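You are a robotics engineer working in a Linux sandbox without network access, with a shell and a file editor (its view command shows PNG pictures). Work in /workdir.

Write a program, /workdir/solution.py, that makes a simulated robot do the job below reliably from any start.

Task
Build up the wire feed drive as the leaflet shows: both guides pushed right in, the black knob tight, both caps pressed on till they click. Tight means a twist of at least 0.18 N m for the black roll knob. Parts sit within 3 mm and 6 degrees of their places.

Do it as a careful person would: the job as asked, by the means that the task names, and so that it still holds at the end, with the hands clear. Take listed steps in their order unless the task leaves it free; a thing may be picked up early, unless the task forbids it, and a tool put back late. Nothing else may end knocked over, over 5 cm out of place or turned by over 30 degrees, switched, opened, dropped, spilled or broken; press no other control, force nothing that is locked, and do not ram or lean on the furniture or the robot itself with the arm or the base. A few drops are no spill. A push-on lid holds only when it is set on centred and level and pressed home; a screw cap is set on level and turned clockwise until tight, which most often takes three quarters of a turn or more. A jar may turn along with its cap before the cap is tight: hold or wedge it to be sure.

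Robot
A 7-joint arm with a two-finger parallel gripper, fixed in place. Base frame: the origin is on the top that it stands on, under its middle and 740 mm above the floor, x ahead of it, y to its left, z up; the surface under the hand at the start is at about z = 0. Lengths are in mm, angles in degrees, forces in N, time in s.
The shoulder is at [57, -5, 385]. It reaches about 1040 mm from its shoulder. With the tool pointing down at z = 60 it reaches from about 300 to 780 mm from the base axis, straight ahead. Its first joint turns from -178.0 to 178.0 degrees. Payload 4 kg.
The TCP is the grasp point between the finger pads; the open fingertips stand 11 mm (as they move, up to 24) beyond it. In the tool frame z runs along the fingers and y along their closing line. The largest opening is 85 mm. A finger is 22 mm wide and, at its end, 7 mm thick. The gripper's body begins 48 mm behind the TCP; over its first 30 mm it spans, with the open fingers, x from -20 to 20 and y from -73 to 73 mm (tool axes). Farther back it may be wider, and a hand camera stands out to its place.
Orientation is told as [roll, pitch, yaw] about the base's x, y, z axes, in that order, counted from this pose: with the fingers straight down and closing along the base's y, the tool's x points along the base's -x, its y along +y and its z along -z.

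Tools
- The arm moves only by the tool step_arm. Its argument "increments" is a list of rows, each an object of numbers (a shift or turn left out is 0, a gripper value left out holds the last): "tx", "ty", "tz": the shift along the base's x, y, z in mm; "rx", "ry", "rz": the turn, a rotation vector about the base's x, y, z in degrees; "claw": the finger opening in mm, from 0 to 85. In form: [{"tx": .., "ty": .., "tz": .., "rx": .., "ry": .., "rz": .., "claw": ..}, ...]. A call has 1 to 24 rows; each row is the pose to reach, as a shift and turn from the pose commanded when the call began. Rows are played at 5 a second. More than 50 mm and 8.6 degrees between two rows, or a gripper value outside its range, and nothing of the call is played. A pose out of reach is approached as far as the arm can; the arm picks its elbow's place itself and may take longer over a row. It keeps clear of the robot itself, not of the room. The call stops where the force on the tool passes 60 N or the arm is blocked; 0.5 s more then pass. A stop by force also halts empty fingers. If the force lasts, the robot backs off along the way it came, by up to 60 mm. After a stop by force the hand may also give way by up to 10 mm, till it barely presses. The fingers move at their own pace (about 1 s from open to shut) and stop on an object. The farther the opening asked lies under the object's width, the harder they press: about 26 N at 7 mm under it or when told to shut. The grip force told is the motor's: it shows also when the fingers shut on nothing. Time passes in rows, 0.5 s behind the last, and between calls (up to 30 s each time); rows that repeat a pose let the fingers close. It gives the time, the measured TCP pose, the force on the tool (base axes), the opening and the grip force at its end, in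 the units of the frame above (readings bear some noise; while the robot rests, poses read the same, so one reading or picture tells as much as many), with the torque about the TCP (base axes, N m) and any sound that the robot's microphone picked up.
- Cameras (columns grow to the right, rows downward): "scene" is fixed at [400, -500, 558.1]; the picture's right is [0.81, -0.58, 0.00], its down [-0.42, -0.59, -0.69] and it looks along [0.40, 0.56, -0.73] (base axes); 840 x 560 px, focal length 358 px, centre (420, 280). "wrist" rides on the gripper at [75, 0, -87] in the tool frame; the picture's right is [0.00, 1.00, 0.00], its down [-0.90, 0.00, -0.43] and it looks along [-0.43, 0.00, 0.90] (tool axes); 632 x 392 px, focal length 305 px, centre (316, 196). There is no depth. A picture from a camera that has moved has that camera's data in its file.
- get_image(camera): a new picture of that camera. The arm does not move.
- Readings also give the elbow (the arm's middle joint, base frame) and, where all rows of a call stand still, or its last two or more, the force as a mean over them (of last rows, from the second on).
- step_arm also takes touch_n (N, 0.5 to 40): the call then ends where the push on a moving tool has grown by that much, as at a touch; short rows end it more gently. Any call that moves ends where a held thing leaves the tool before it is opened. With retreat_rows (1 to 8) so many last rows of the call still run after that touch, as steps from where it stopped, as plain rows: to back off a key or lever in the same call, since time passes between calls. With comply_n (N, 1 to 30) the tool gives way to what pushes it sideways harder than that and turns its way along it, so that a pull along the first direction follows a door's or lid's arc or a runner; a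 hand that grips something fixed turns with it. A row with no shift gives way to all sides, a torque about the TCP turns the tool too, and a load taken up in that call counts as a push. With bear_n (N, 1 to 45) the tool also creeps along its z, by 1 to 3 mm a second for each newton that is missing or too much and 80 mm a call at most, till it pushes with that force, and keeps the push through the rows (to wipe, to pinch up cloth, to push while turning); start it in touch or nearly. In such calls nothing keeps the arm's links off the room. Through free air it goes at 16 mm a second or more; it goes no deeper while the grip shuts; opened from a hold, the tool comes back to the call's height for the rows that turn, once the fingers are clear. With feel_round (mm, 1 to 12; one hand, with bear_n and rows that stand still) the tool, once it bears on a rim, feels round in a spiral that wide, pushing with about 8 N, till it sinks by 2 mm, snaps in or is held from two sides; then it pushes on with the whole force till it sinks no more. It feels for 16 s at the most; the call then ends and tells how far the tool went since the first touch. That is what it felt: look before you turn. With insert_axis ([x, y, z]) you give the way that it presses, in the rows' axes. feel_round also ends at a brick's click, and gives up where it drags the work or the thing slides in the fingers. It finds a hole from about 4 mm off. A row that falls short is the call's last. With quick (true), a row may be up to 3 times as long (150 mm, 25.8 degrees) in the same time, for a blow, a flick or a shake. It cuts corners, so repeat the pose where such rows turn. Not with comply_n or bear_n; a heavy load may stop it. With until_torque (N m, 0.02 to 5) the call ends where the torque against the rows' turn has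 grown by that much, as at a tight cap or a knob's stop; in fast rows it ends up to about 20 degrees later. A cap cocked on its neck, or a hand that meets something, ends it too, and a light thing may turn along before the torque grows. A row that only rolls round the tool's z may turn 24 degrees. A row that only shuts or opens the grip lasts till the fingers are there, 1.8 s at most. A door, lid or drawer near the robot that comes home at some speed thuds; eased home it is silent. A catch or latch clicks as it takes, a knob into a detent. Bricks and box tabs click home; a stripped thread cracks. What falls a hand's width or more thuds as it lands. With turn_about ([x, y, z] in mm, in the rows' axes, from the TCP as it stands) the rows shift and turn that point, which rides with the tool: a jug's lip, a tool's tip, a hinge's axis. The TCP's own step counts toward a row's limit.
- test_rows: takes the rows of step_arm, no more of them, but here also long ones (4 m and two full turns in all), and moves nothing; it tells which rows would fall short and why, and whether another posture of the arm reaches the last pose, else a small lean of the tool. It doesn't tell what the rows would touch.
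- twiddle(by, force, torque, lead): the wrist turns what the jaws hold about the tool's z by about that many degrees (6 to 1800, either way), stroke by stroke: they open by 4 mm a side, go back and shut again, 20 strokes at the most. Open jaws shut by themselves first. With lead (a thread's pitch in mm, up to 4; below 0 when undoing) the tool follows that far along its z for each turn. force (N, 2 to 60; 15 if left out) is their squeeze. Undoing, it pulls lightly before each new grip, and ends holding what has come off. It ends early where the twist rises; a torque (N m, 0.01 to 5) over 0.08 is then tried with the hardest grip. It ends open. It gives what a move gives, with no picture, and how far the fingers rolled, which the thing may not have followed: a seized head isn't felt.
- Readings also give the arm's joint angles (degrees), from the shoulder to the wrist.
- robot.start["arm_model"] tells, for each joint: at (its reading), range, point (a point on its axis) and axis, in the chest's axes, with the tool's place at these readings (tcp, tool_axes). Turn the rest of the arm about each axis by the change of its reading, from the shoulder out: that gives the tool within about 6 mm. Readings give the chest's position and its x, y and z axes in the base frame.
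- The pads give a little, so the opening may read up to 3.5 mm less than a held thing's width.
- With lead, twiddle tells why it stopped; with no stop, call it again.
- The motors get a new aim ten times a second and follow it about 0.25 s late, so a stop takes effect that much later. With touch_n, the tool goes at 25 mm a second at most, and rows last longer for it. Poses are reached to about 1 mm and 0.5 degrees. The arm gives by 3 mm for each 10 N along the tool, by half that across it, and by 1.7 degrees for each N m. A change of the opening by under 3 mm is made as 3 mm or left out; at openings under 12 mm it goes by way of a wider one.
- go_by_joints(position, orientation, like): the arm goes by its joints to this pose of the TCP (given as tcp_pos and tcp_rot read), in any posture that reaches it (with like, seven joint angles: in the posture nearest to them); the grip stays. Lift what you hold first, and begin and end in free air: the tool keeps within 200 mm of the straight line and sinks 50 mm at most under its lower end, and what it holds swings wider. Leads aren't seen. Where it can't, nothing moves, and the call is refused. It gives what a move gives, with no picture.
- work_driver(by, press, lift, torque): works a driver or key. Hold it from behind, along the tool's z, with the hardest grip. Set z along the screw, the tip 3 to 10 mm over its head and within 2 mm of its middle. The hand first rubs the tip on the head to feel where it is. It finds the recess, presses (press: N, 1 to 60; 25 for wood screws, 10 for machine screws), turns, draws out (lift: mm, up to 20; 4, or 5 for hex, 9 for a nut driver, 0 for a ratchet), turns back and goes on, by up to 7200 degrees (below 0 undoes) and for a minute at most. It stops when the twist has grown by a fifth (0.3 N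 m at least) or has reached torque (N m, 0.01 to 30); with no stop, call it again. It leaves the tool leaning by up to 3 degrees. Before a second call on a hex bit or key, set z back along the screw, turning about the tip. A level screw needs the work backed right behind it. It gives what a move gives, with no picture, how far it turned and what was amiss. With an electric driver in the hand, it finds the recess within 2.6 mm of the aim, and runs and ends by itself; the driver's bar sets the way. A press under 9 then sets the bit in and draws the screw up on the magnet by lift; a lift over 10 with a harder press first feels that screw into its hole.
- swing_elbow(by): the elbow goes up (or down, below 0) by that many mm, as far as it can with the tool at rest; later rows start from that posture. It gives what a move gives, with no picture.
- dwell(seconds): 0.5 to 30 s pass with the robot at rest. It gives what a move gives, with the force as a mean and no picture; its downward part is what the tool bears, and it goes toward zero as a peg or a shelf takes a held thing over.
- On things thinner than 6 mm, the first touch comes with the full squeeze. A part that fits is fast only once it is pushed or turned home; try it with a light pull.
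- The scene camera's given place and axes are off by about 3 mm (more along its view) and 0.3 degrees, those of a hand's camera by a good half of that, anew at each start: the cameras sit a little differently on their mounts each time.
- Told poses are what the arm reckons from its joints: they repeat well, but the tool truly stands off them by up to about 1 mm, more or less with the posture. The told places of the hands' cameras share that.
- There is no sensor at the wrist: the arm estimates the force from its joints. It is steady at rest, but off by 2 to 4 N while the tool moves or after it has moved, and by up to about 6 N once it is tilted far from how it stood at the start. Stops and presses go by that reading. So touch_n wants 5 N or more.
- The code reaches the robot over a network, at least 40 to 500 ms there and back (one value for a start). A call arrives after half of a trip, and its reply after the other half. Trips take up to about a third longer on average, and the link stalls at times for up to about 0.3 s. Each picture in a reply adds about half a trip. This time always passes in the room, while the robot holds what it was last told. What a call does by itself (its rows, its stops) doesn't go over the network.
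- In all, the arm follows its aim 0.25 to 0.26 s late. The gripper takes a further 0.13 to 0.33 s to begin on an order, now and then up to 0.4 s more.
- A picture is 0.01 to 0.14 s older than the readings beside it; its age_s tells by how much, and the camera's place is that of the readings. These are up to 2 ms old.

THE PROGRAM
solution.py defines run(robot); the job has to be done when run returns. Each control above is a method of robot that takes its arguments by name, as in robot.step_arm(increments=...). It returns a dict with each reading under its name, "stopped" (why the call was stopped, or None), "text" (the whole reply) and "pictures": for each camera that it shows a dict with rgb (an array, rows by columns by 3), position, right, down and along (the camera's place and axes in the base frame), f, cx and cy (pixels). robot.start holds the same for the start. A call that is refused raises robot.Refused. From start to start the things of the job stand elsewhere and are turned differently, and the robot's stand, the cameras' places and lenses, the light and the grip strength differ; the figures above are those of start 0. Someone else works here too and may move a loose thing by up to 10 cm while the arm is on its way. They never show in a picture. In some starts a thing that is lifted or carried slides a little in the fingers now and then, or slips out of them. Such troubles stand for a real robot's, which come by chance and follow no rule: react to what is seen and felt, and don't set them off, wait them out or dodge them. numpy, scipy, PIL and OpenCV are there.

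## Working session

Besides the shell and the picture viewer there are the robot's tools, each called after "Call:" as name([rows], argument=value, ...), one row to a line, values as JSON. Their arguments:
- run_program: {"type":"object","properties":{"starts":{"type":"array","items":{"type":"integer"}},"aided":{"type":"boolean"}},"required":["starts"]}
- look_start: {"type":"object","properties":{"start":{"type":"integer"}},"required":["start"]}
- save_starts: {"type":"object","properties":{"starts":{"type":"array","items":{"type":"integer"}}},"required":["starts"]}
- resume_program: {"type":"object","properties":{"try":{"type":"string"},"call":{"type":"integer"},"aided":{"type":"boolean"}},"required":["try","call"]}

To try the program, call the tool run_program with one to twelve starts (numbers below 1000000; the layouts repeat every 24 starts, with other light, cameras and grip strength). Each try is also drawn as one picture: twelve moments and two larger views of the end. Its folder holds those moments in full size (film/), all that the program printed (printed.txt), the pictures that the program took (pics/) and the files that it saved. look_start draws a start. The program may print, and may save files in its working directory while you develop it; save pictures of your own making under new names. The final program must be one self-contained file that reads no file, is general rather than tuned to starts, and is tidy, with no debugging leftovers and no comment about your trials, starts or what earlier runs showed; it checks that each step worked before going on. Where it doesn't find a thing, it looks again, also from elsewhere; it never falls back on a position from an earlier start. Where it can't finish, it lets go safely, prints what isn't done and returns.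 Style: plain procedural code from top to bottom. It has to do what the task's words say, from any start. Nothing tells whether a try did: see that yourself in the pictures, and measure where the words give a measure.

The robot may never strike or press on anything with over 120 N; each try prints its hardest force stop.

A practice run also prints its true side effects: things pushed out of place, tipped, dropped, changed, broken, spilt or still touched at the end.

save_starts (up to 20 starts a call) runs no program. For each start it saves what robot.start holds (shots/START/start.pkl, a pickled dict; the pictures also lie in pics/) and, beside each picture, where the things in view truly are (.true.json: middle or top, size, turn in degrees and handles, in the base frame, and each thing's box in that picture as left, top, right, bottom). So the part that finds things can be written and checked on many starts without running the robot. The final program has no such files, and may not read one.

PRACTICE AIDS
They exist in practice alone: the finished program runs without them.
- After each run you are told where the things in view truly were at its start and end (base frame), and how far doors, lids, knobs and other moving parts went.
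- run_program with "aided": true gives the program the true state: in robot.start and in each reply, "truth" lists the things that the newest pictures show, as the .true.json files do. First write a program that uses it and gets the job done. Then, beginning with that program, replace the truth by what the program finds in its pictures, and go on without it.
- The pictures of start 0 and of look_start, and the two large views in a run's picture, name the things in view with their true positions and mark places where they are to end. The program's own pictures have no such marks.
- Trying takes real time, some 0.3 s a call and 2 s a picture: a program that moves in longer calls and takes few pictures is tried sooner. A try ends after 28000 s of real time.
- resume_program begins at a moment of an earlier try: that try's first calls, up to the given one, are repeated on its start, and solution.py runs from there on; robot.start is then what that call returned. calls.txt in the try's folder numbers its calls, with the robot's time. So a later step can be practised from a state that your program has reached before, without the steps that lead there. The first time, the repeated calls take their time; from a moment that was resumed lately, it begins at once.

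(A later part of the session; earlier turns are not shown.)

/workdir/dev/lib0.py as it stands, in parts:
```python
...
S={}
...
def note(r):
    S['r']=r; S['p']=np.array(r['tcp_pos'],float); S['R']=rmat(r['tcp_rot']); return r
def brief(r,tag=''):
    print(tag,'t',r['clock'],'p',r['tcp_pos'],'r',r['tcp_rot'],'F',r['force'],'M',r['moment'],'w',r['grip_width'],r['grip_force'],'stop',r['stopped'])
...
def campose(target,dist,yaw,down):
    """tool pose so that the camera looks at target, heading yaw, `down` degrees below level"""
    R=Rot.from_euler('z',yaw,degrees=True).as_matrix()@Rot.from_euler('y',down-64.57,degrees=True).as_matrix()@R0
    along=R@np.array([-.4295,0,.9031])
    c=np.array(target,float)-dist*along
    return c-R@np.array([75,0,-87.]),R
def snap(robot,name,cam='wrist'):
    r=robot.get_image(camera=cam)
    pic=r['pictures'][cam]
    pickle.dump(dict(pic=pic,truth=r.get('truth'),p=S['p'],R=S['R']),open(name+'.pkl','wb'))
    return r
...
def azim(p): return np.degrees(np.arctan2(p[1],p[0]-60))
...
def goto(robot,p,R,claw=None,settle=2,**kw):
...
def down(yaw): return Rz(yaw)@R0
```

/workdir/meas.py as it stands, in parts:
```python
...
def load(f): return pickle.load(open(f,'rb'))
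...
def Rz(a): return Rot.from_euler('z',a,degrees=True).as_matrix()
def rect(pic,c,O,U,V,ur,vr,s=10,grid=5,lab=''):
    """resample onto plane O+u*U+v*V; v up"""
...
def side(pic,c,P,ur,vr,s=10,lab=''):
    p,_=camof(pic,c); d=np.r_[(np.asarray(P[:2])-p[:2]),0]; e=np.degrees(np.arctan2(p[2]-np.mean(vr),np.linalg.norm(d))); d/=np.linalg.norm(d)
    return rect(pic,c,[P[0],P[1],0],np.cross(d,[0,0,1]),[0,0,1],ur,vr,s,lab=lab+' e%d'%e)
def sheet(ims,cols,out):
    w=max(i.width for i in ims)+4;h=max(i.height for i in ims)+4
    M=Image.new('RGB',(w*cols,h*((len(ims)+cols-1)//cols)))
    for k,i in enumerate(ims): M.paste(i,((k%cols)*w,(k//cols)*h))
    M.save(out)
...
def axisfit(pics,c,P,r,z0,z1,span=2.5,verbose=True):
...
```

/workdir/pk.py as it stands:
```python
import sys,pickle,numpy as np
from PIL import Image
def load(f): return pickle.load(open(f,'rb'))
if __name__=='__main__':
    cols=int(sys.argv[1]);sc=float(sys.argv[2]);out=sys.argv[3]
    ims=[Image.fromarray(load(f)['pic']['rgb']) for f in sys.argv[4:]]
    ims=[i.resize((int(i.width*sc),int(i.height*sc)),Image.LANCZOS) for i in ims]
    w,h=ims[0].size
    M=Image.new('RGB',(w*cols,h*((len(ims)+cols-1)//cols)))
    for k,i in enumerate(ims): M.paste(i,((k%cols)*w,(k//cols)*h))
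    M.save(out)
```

View /workdir/v/a.png

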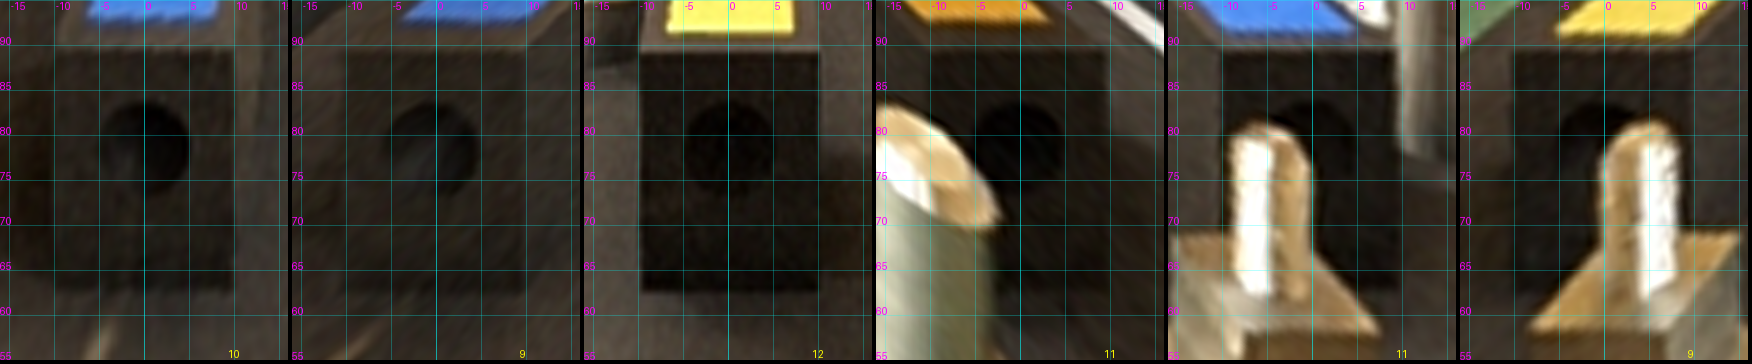

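View /workdir/v/b.png

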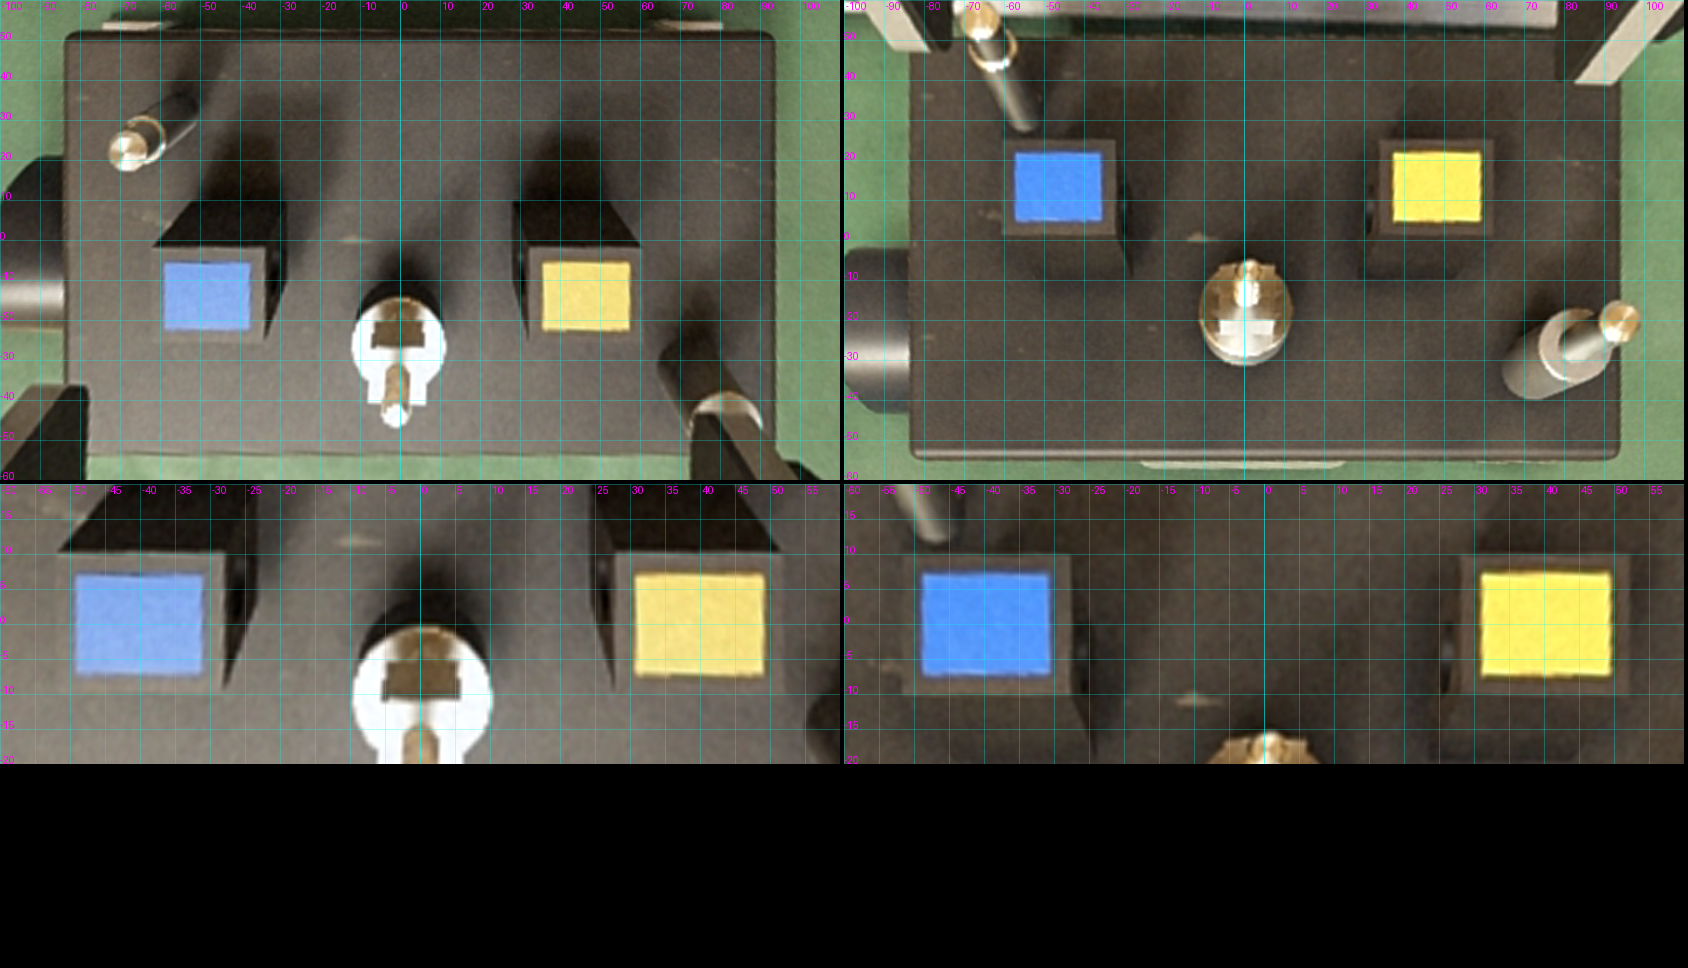

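```bash
cd /workdir; cat > m2.py <<'E'
from meas import *
pics=[load(f'runs/006_start1/H{k}.pkl')['pic'] for k in range(13)]
x=np.load('v/x1.npy');c=x[9:];O=np.r_[(x[:2]+x[3:5])/2,0];R=Rz(180-.13)
W=lambda a,b,z=0:O+R@[a,b,z]
L=lambda P:(R.T@(np.r_[P[:2],0]-O))[:2].round(2)
for nm,P,r,z0,z1 in (('ten',(73,-31),8,64,80),('ten2',(73,-31),4,88,99)):
    print(nm,L(axisfit(pics,c,W(*P),r,z0,z1)))
ims=[]
for P,ks in (((0,-20.5),(8,9,11,12)),((-55,32),(9,10,12,7)),((73,-31),(8,11,12,4))):
    for k in ks: ims.append(side(pics[k],c,W(*P),(-16,16),(52,116),9,str(k)))
sheet(ims,6,'v/a.png')
E
python3 m2.py
cat > dev/e3.py <<'E'
def run(robot):
    note(robot.start)
    T={t['name']:t for t in robot.start['truth']} if isinstance(robot.start['truth'],list) else robot.start['truth']
    print(T)
    k=0
    H=np.array([520,-297,75.])
    def views(nm,P,rels,h=75,tilted=()):
        P=np.array(P,float); az=azim(P)
        r=goto(robot,[S['p'][0],S['p'][1],180],S['R'])
        r=goto(robot,[P[0],P[1],180],down(az+rels[0]))
        for j,rel in enumerate(rels):
            yaw=az+rel
            p=np.array([P[0],P[1],h])+Rz(yaw)@[20,0,0]
            r=goto(robot,p,down(yaw),settle=3); brief(r,nm); print(r['joint angles'])
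            snap(robot,'%s%d'%(nm,j))
        for j,(rel,dist,dn) in enumerate(tilted):
            p,R=campose(P,dist,az+rel,dn)
            r=goto(robot,p+[0,0,30],R); r=goto(robot,p,R,settle=3); brief(r,nm); print(r['joint angles'])
            snap(robot,'%s%d'%(nm,j+len(rels)))
        r=goto(robot,[P[0],P[1],150],down(az+rels[-1]))
    views('arm',[611,-54,15],(20,100,190,280),75,((280,175,35),(330,185,35),(90,175,35)))
    views('roller',[371,-156,6],(30,150,270),45,((330,150,35),))
    views('yel',[442,-111,8],(30,150,270),45,((330,150,35),))
    views('red',[299,-167,8],(90,210,330),50,((210,150,40),))
    views('rack',[315,-275,18],(45,135,225,315),70,((315,175,35),(225,175,35),(135,175,40)))
    views('knob',[687,-257,12],(90,180,300),70,((300,160,40),))
E
cat dev/lib0.py dev/e3.py > solution.py
```

```text
res [ 0.5  -0.04  0.04  0.17 -0.    0.02 -0.26  0.05  0.03] width 16.1
ten [ 71.78 -31.97]
res [ 3.51 -2.87 -0.32 -0.   -1.24  0.41  0.06 -0.11] width 7.77
ten2 [ 71.87 -32.05]
```

View /workdir/v/a.png

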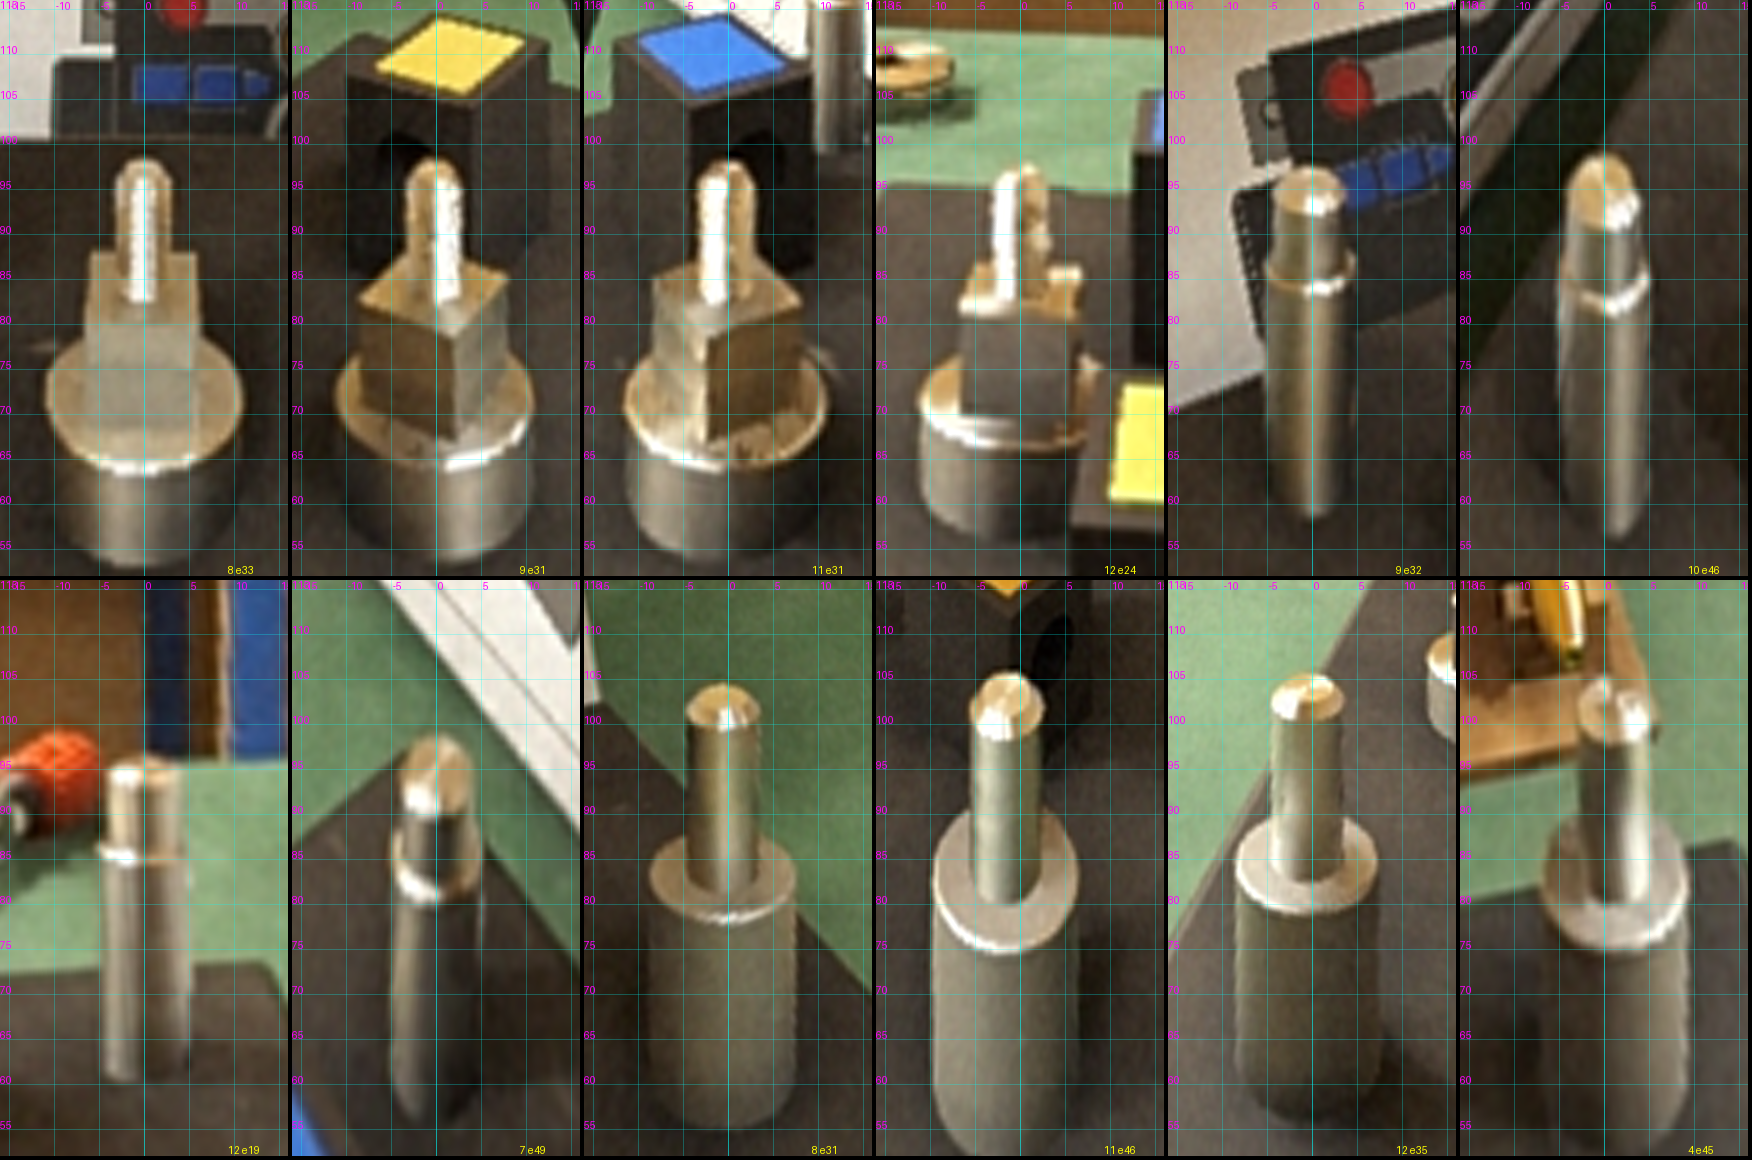

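```bash
cd /workdir; sed -i 's/(225,175,35),(135,175,40)/(225,175,52),(135,175,50)/' dev/e3.py; cat dev/lib0.py dev/e3.py > solution.py
```

```text
(no output)
```

Call:
run_program(starts=[1], aided=true)

```text
start 1: the program ran to its end; ended at 197 s after 96 calls; force stops 0; side effects: none; picture: runs/007_start1/film.png
truly, at the start (base frame, mm): square-bored drive roll middle [817.0, -197.0, 6.0], turned 43.0 degrees; pressure arm middle [611.0, -54.0, 20.0], turned -174.0 degrees; pressure roller middle [371.0, -156.0, 6.0], turned 84.0 degrees; blue inlet guide middle [313.0, -305.0, 18.0], turned 90.0 degrees; brass outlet guide middle [317.0, -245.0, 18.0], turned -90.0 degrees; orange-knobbed tensioner middle [797.0, -311.0, 10.0], turned -121.0 degrees; black roll knob middle [687.0, -257.0, 12.0], turned -48.0 degrees; red pivot cap middle [299.0, -167.0, 8.0], turned -169.0 degrees; yellow axle cap middle [442.0, -111.0, 8.0], turned 24.0 degrees; feed drive leaflet middle [610.0, -489.0, 133.0], turned 179.0 degrees; light switch rocker middle [600.0, -636.0, 453.0], turned to 7.0 degrees (shut -7.0, open 7.0); red tray middle [130.0, -250.0, 12.0], turned -180.0 degrees
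truly, at the end (base frame, mm): square-bored drive roll middle [817.0, -197.0, 6.0], turned 43.0 degrees; pressure arm middle [611.0, -54.0, 20.0], turned -174.0 degrees; pressure roller middle [371.0, -156.0, 6.0], turned 84.0 degrees; blue inlet guide middle [313.0, -305.0, 18.0], turned 90.0 degrees; brass outlet guide middle [317.0, -245.0, 18.0], turned -90.0 degrees; orange-knobbed tensioner middle [797.0, -311.0, 10.0], turned -121.0 degrees; black roll knob middle [687.0, -257.0, 12.0], turned -48.0 degrees; red pivot cap middle [299.0, -167.0, 8.0], turned -169.0 degrees; yellow axle cap middle [442.0, -111.0, 8.0], turned 24.0 degrees; feed drive leaflet middle [610.0, -489.0, 133.0], turned 179.0 degrees
truly, parts that move: light switch rocker turns from -7 (shut) to 7 (open) degrees: 7 at the start, 7 to 7 on the way, 7 at the end
t 113.0 p [310.0, -150.4, 50.4] r [0.3, 0.0, 54.9] F [-1.7, 0.6, 0.8] M [-0.16, -0.2, -0.1] w 85.3 0.1 stop None
[-31.1, 46.6, 0.2, 135.7, 5.3, -2.0, -99.1]
red t 117.8 p [279.6, -164.9, 50.3] r [-0.1, -0.1, 175.0] F [-0.7, -0.8, 1.6] M [0.1, 0.07, -0.18] w 85.3 0.1 stop None
[-25.1, 47.6, 16.3, 139.3, 65.6, -13.2, -33.7]
red t 122.5 p [307.5, -185.0, 49.4] r [0.1, 0.3, -65.0] F [-0.8, 1.6, 1.4] M [-0.27, 0.02, -0.09] w 85.3 0.0 stop None
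[-15.8, 50.0, 29.2, 133.3, 91.9, -22.2, 58.6]
red t 128.7 p [309.5, -168.0, 56.1] r [0.1, -24.7, 175.0] F [-1.4, 1.2, 1.8] M [-0.22, -0.13, -0.03] w 85.3 0.0 stop None
[16.9, 79.2, 71.2, 113.4, 119.1, -70.9, -100.0]
rack t 143.7 p [312.9, -251.7, 178.9] r [-0.4, 0.2, 58.4] F [-0.3, 0.3, 0.3] M [-0.15, 0.03, -0.04] w 85.3 0.0 stop None
[-1.1, 94.1, 120.4, 123.3, 103.6, -117.3, -175.1]
rack t 146.2 p [315.6, -254.7, 70.5] r [0.0, -0.2, 87.8] F [-1.1, 0.0, -0.9] M [-0.16, -0.07, -0.1] w 85.3 0.0 stop None
[3.2, 94.1, 95.6, 124.8, 89.9, -97.1, -150.7]
rack t 150.2 p [294.9, -273.8, 69.8] r [0.0, 0.0, 177.6] F [-1.1, 0.7, 0.4] M [-0.07, 0.03, -0.02] w 85.3 0.1 stop None
[-1.1, 92.9, 94.3, 125.0, 90.1, -95.2, -56.4]
rack t 154.1 p [314.3, -295.6, 69.7] r [0.1, 0.1, -92.1] F [-0.4, 1.2, 0.2] M [-0.33, -0.02, -0.02] w 85.3 0.0 stop None
[-2.4, 94.1, 95.5, 119.4, 89.1, -96.9, 29.5]
rack t 158.1 p [316.7, -240.0, 80.0] r [0.2, -29.5, -92.0] F [-0.4, 0.3, 1.2] M [-0.12, -0.18, 0.11] w 85.3 0.0 stop None
[31.7, 107.8, 99.4, 140.3, 78.1, -80.9, 13.8]
rack t 163.6 p [330.4, -275.1, 87.6] r [0.1, -12.5, 177.9] F [-0.7, 0.5, 0.6] M [-0.08, 0.06, 0.13] w 85.3 0.2 stop None
[5.0, 93.5, 97.1, 110.4, 101.4, -94.8, -75.7]
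rack t 168.9 p [314.8, -293.2, 85.9] r [-0.1, -14.6, 88.0] F [-0.5, 0.2, 1.0] M [-0.06, -0.12, -0.13] w 85.3 0.2 stop None
[-12.2, 84.3, 86.4, 108.0, 101.1, -97.7, -151.9]
knob t 183.8 p [592.2, -286.5, 180.3] r [-0.3, -0.5, 116.3] F [-0.4, 1.0, 0.3] M [-0.14, 0.08, -0.06] w 85.3 0.0 stop None
[1.5, 82.6, 99.7, 69.0, 93.2, -102.2, -175.2]
knob t 186.6 p [667.9, -248.8, 69.7] r [0.2, 0.5, 157.7] F [0.3, 0.4, 0.0] M [-0.1, 0.04, -0.02] w 85.3 0.0 stop None
[2.6, 91.6, 95.1, 56.5, 85.8, -92.8, -148.6]
knob t 191.4 p [690.1, -277.3, 69.7] r [0.2, -0.3, -82.4] F [-0.2, 1.4, -0.3] M [-0.2, 0.1, 0.02] w 85.3 0.1 stop None
[-4.1, 92.1, 98.3, 44.0, 82.5, -93.8, -34.8]
knob t 195.0 p [684.4, -239.1, 66.7] r [-0.2, -24.5, -82.2] F [-0.5, 0.3, 0.7] M [0.0, -0.11, 0.14] w 85.3 0.0 stop None
[17.8, 101.9, 107.8, 67.5, 86.3, -81.5, -35.8]
```

```bash
cd /workdir; python3 pk.py 2 1.5 v/a.png runs/007_start1/arm{0,1,2,4,5,6}.pkl;python3 pk.py 2 1.5 v/b.png runs/007_start1/rack{1,2,3,4,5,6}.pkl; python3 pk.py 3 1 v/c.png runs/007_start1/{roller,yel,red,knob}{0,1,3}.pkl
```

```text
(no output)
```

View /workdir/v/a.png

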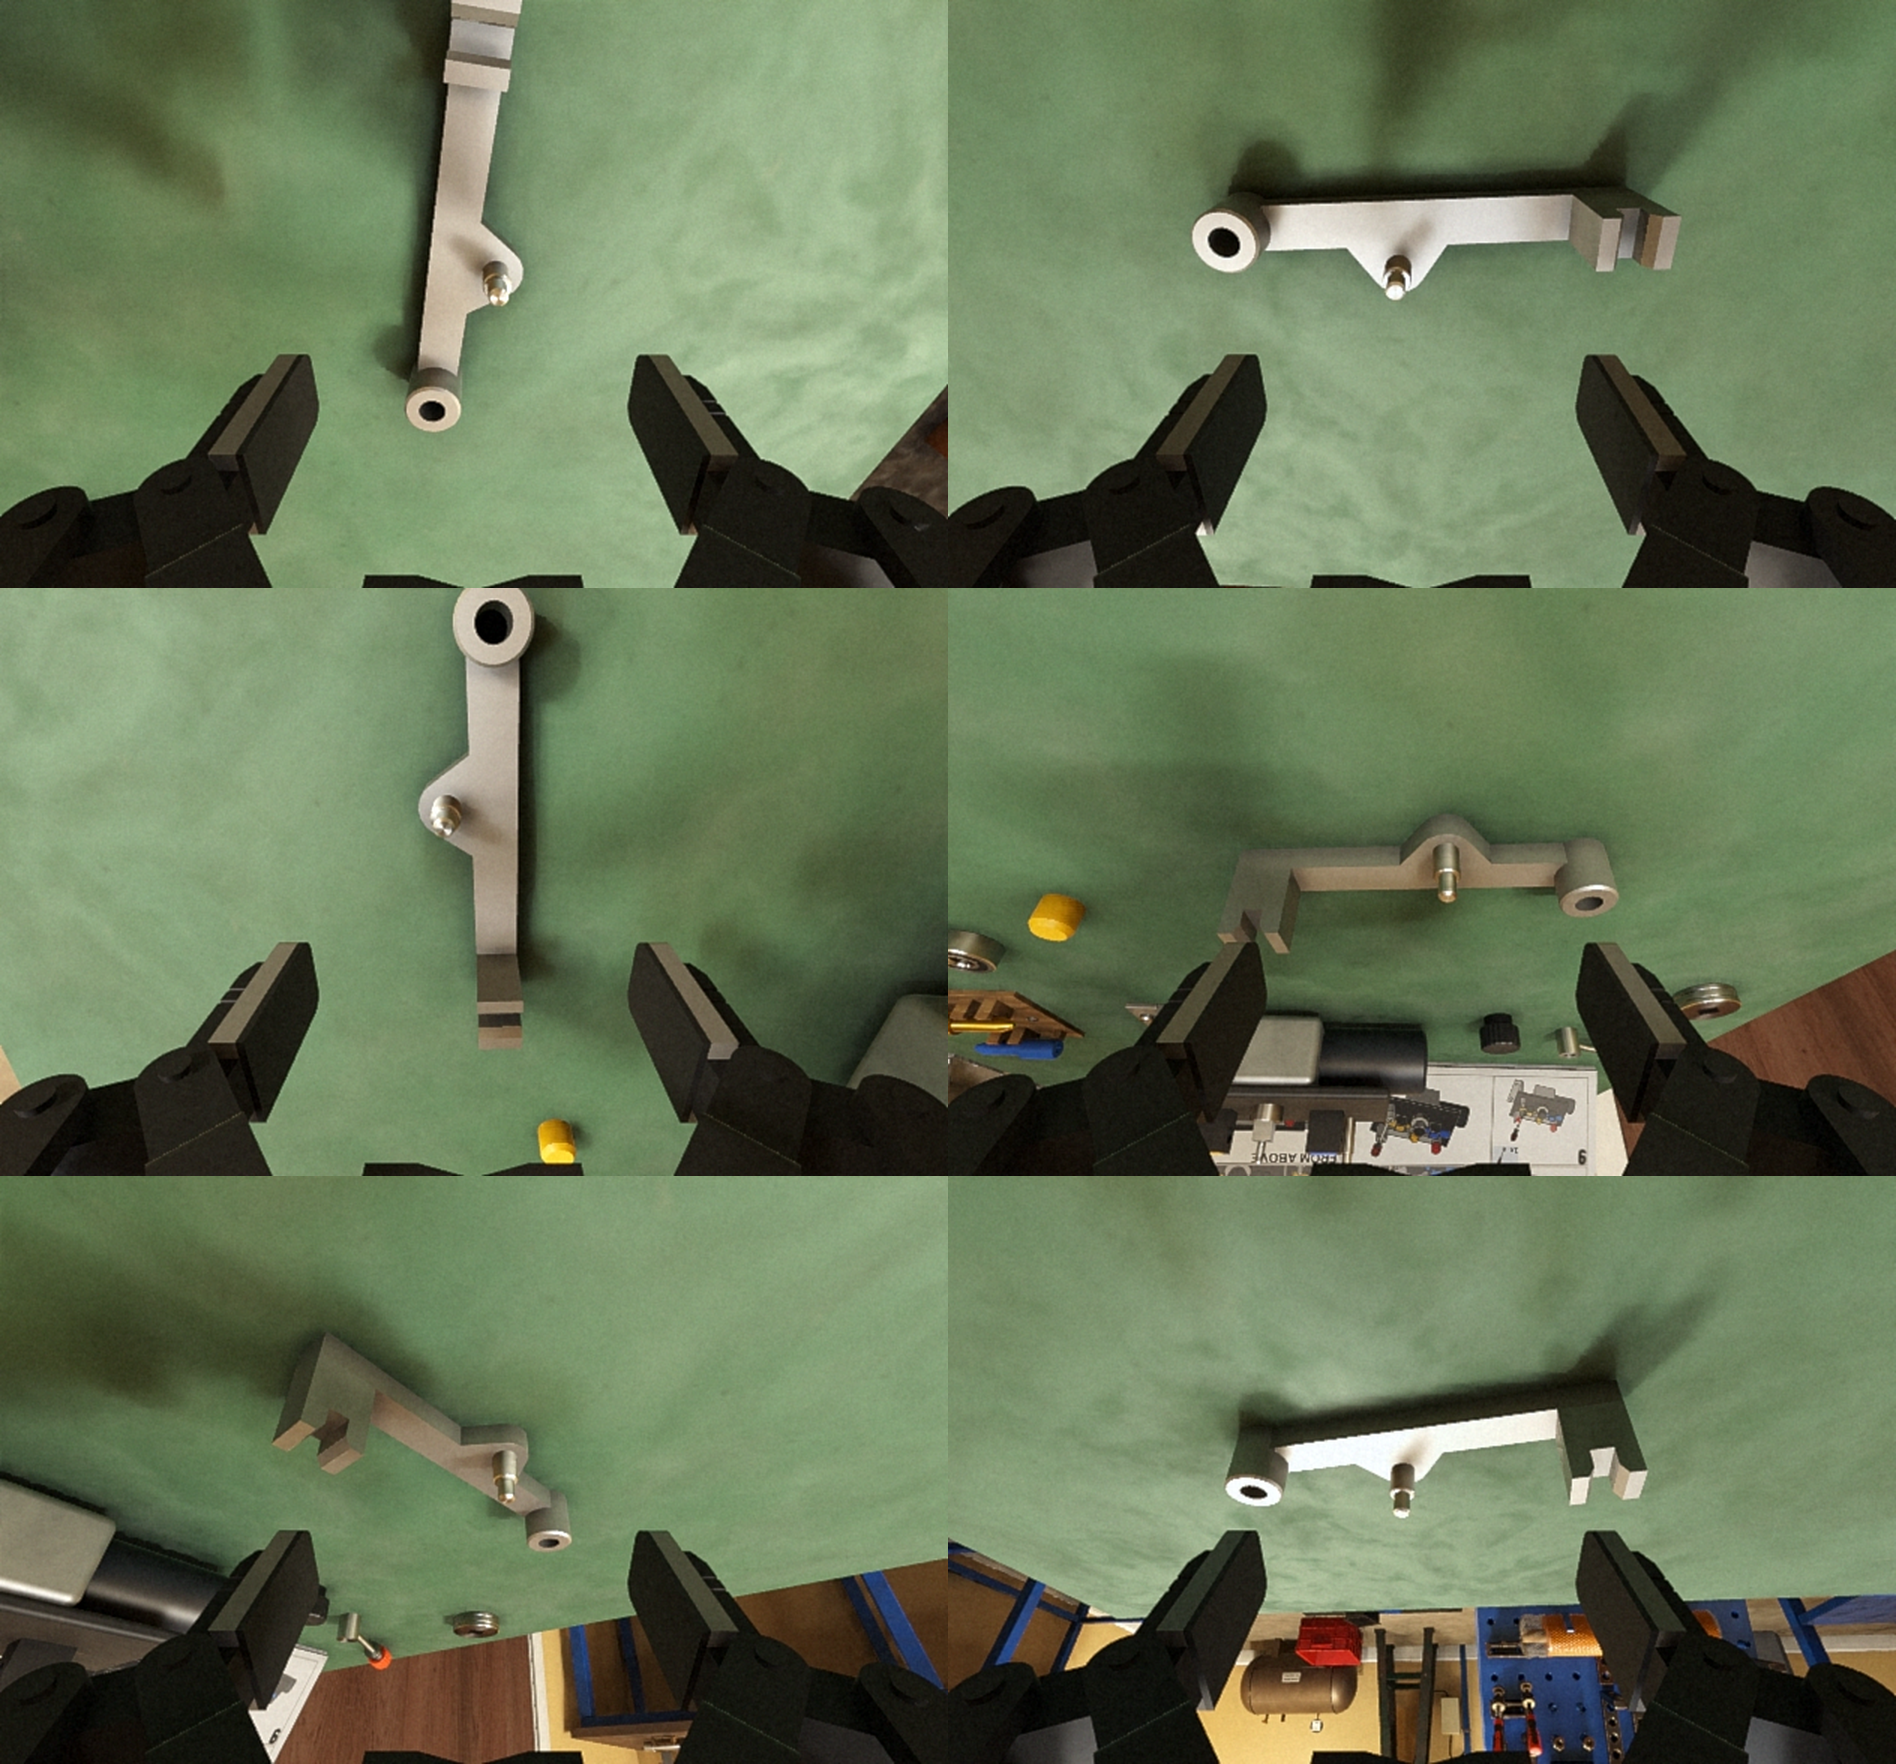

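View /workdir/v/b.png

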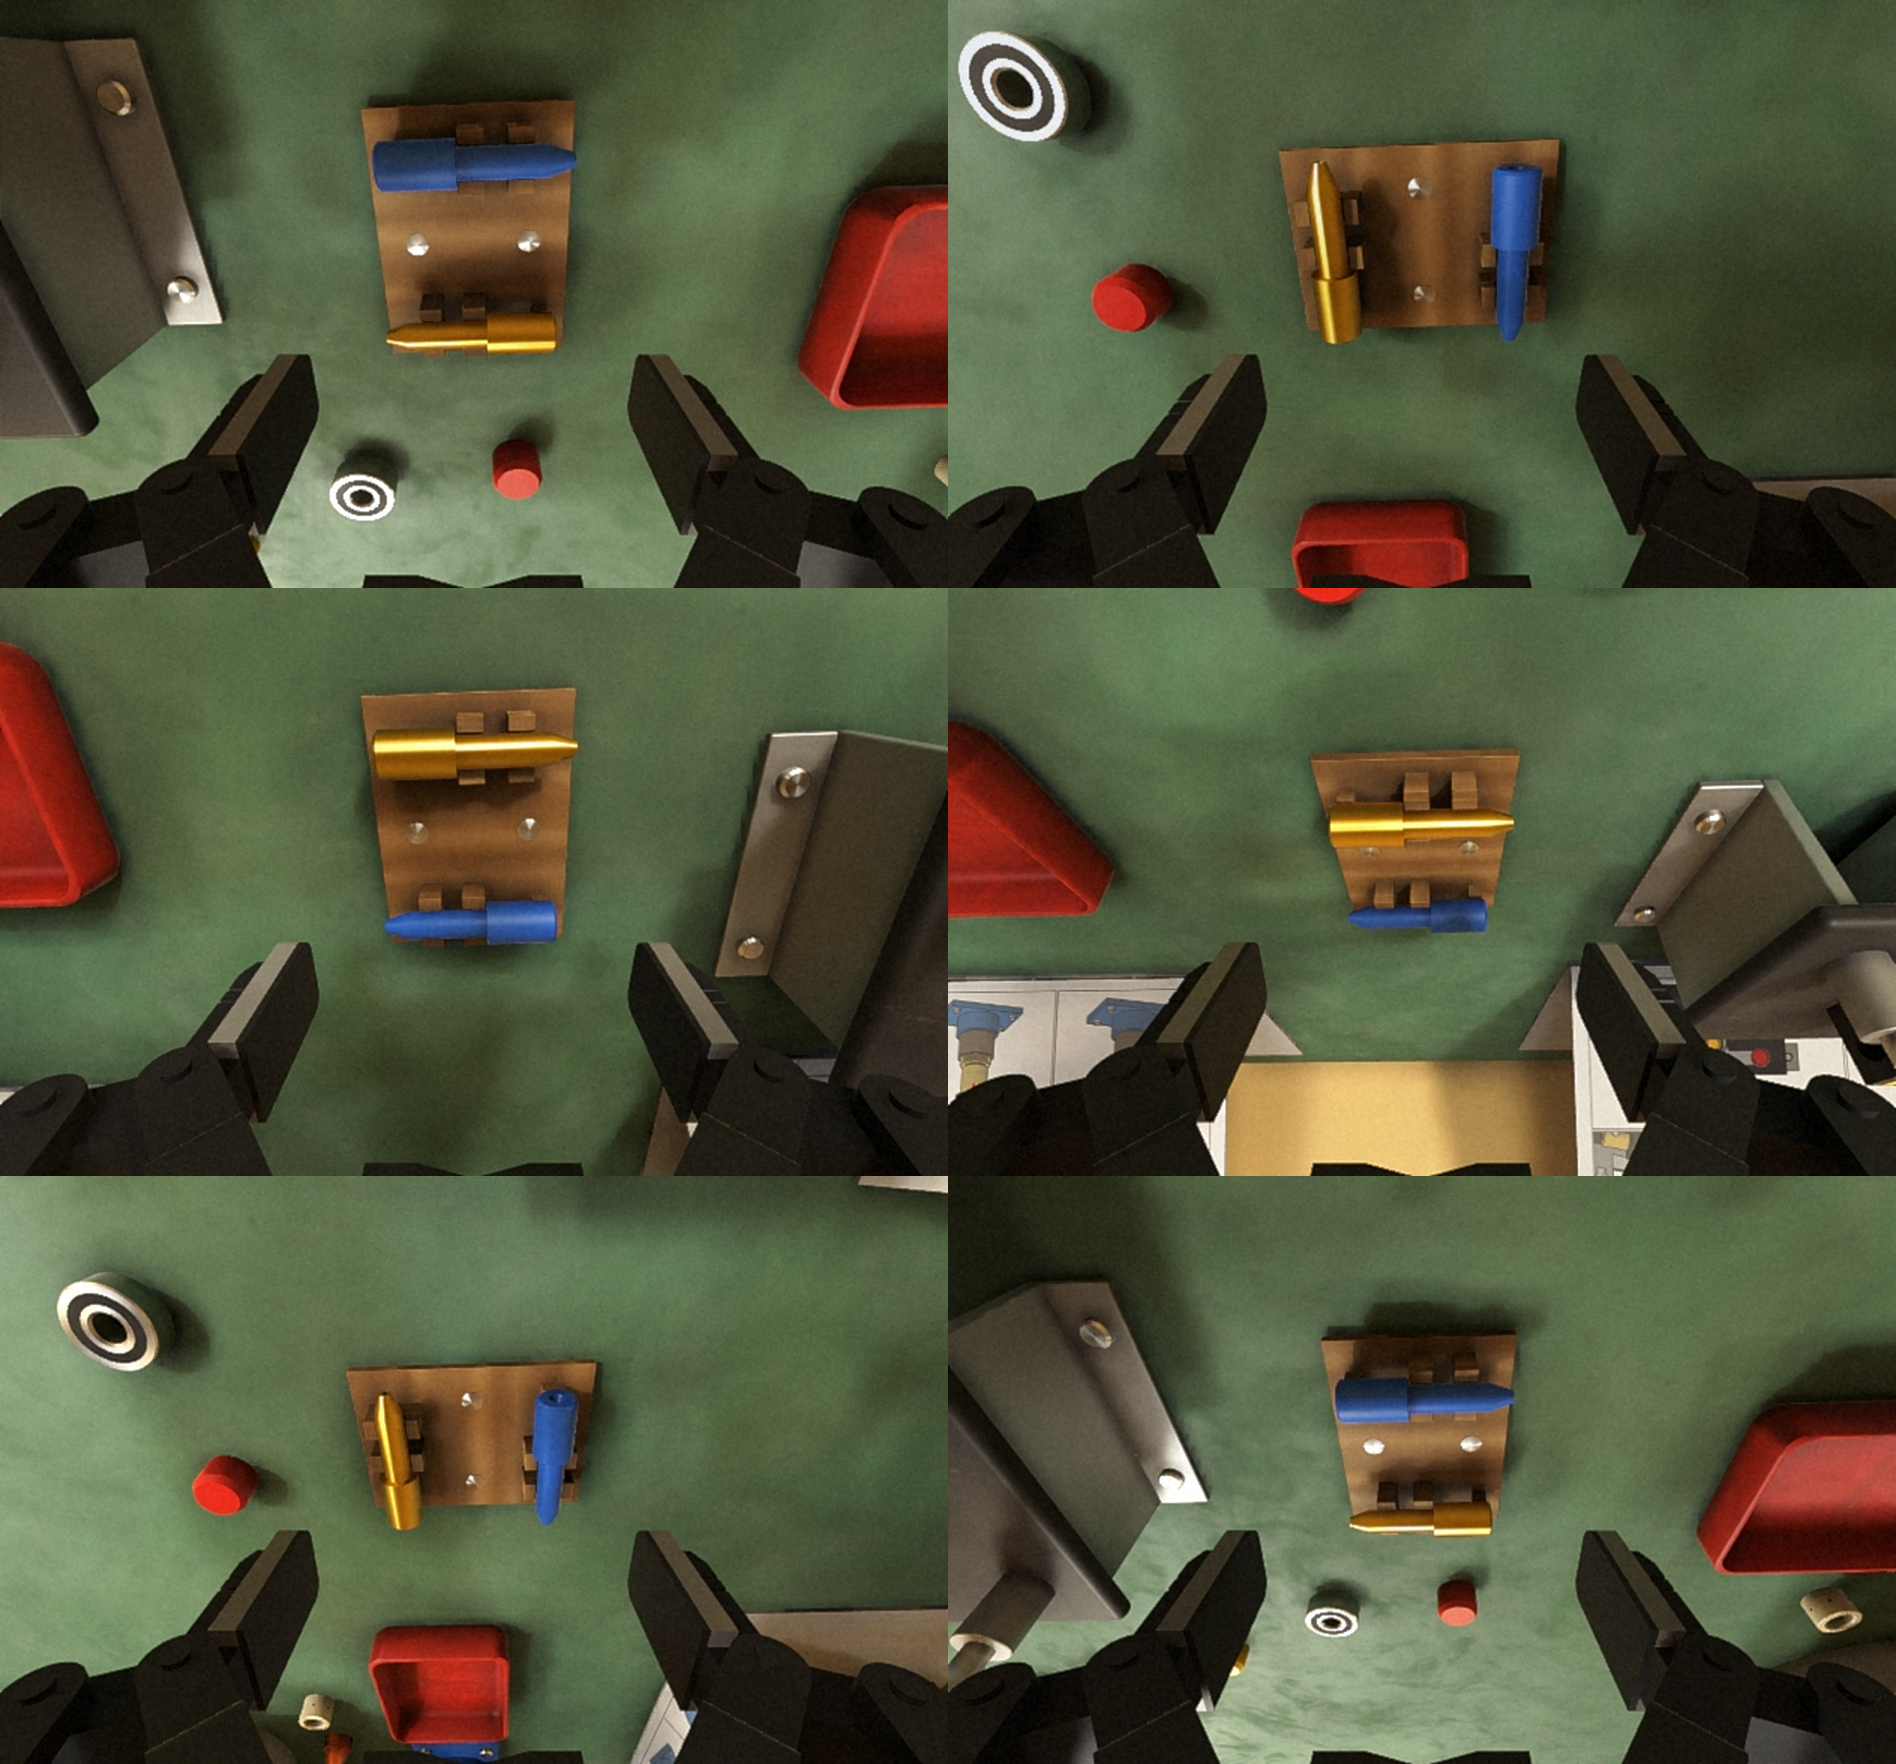

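View /workdir/v/c.png

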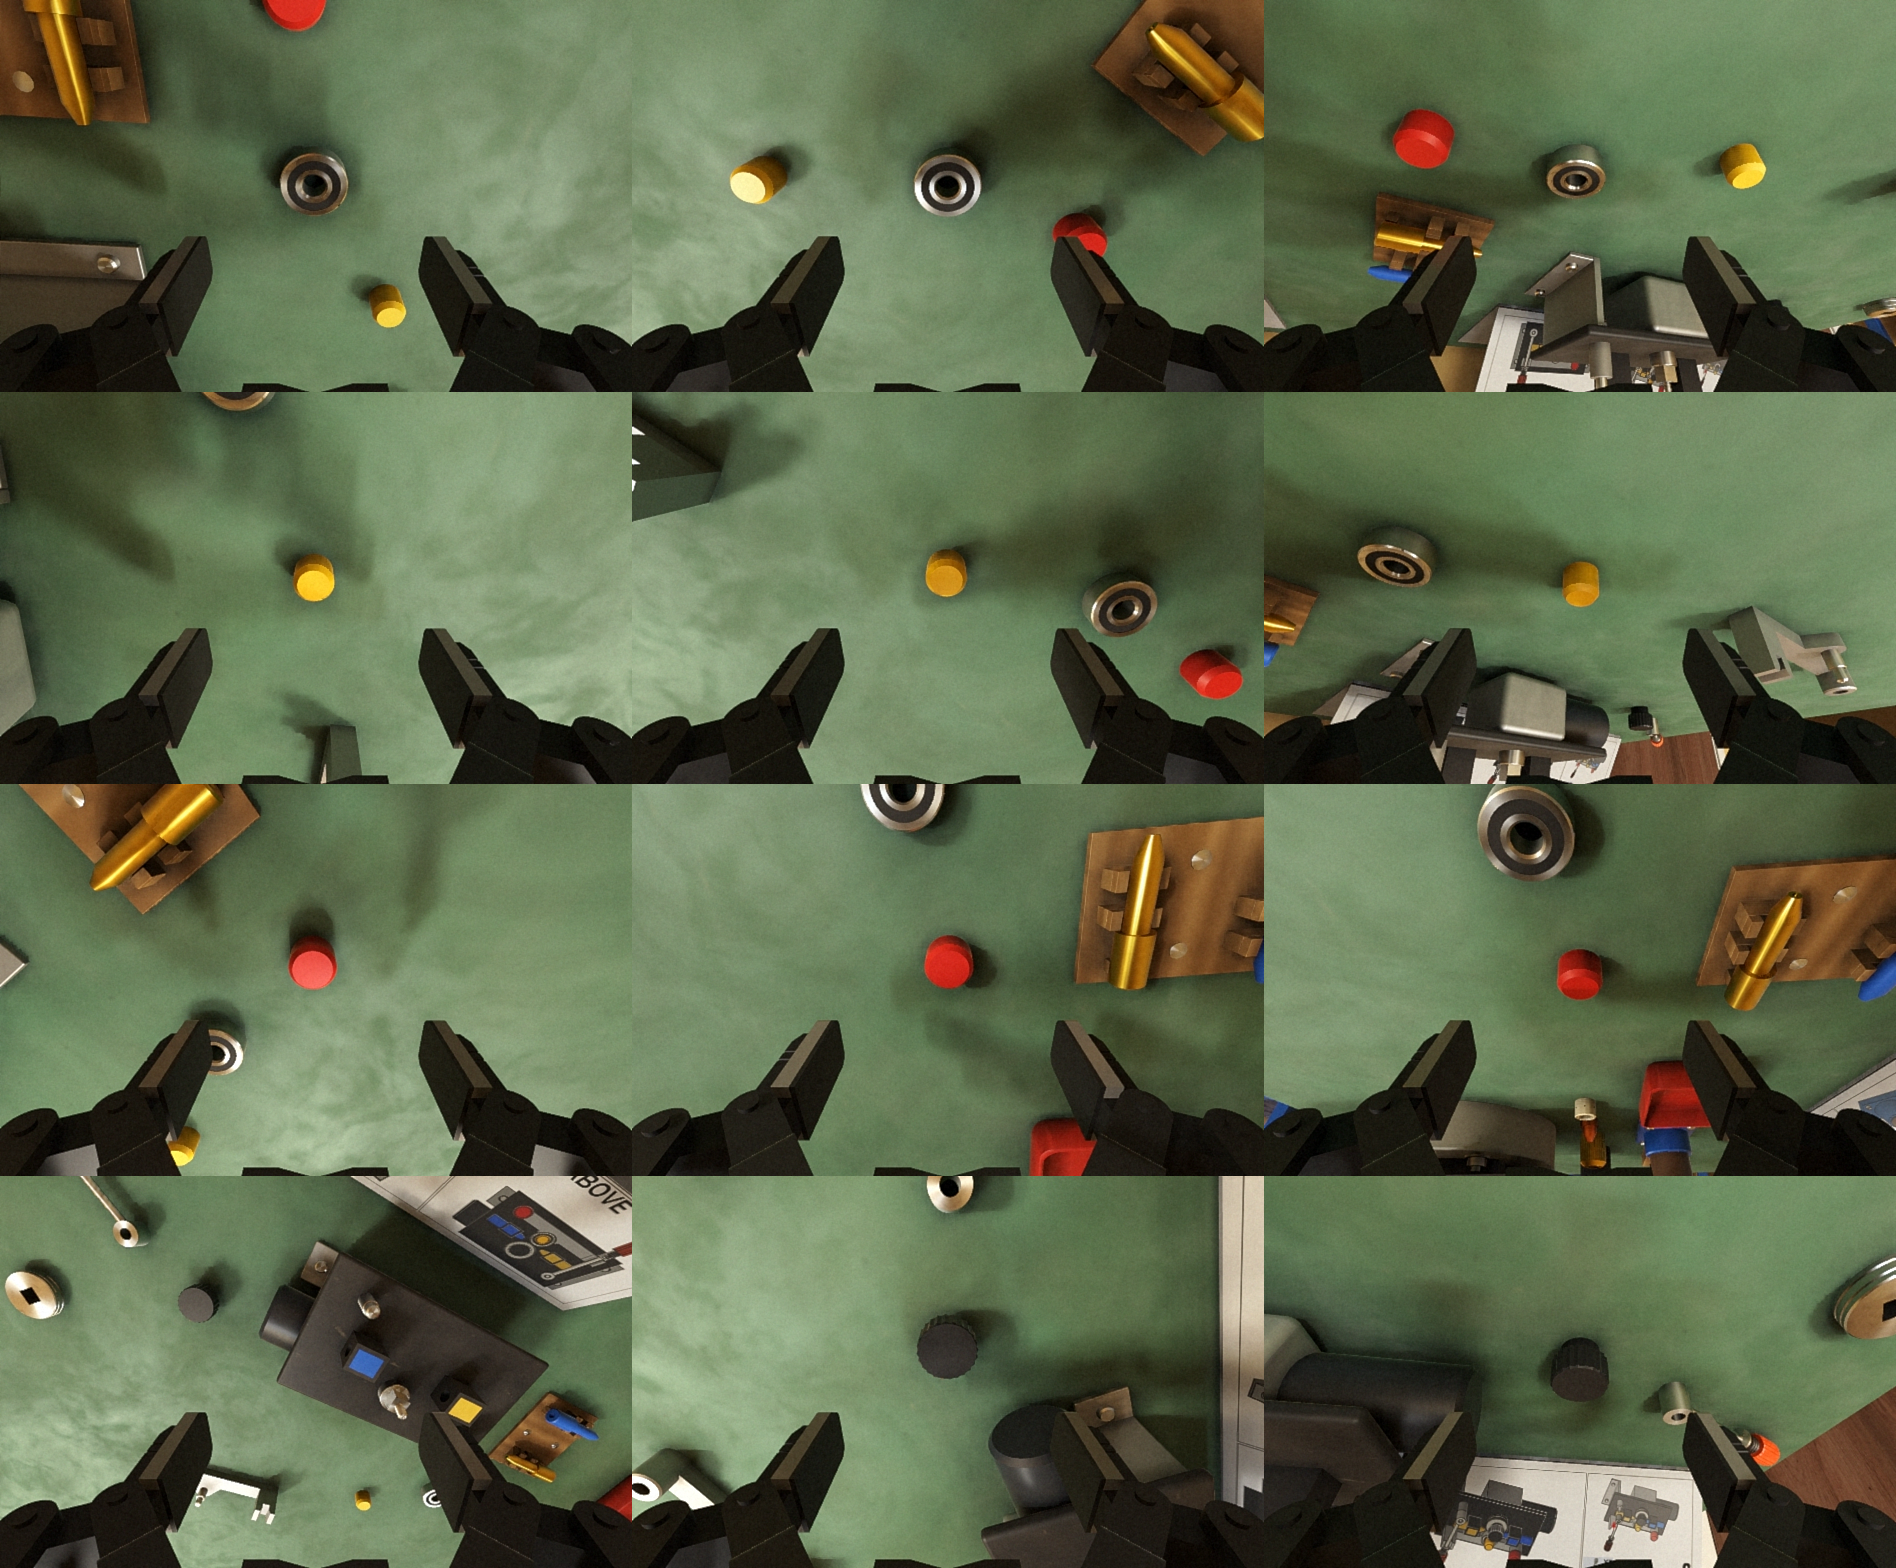

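```bash
cd /workdir; cat > m3.py <<'E'
from meas import *
c=np.load('v/x1.npy')[9:]
pics=[load(f'runs/007_start1/arm{k}.pkl')['pic'] for k in range(7)]
R=Rz(-174);C=np.array([611,-54,0.])
b=axisfit(pics,c,C+R@[-63.5,7.5,0],11,10,20); a=axisfit(pics,c,C+R@[-8,-9,0],4,12,20); a2=axisfit(pics,c,C+R@[-8,-9,0],3,24,28)
print(b,a,a2,R.T@(np.r_[b,0]-C),R.T@(np.r_[a,0]-np.r_[b,0]))
O=np.r_[b,0];X,Y,Z=R.T
ims=[rect(pics[k],c,O+[0,0,z],X,Y,(-20,150),(-35,20),5,5,lab=f'{k} z{z}') for k,z in ((1,9),(3,9),(0,9),(2,9),(1,23),(3,23),(1,39),(3,39))]
ims+=[rect(pics[k],c,O+Y*y,X,Z,(-20,150),(-5,50),5,5,lab=f'{k} y{y}') for k,y in ((4,-8),(6,8))]
sheet(ims,2,'v/a.png')
ims=[side(pics[k],c,P,(-16,16),(-10,45),9,str(k)) for P in (b,a) for k in (4,5,6)]
sheet(ims,6,'v/b.png')
E
python3 m3.py
```

```text
res [-0.09 -0.03 -0.    0.29  0.03] width 22.05
res [ 2.66 -0.    0.01] width 8.4
res [-0.43  0.02 -0.07] width 5.85
[676.92943266 -54.40994818] [619.56085876 -48.56009487] [620.34893755 -44.22860991] [-65.52541308   7.29920472   0.        ] [ 56.44282667 -11.81445607   0.        ]
```

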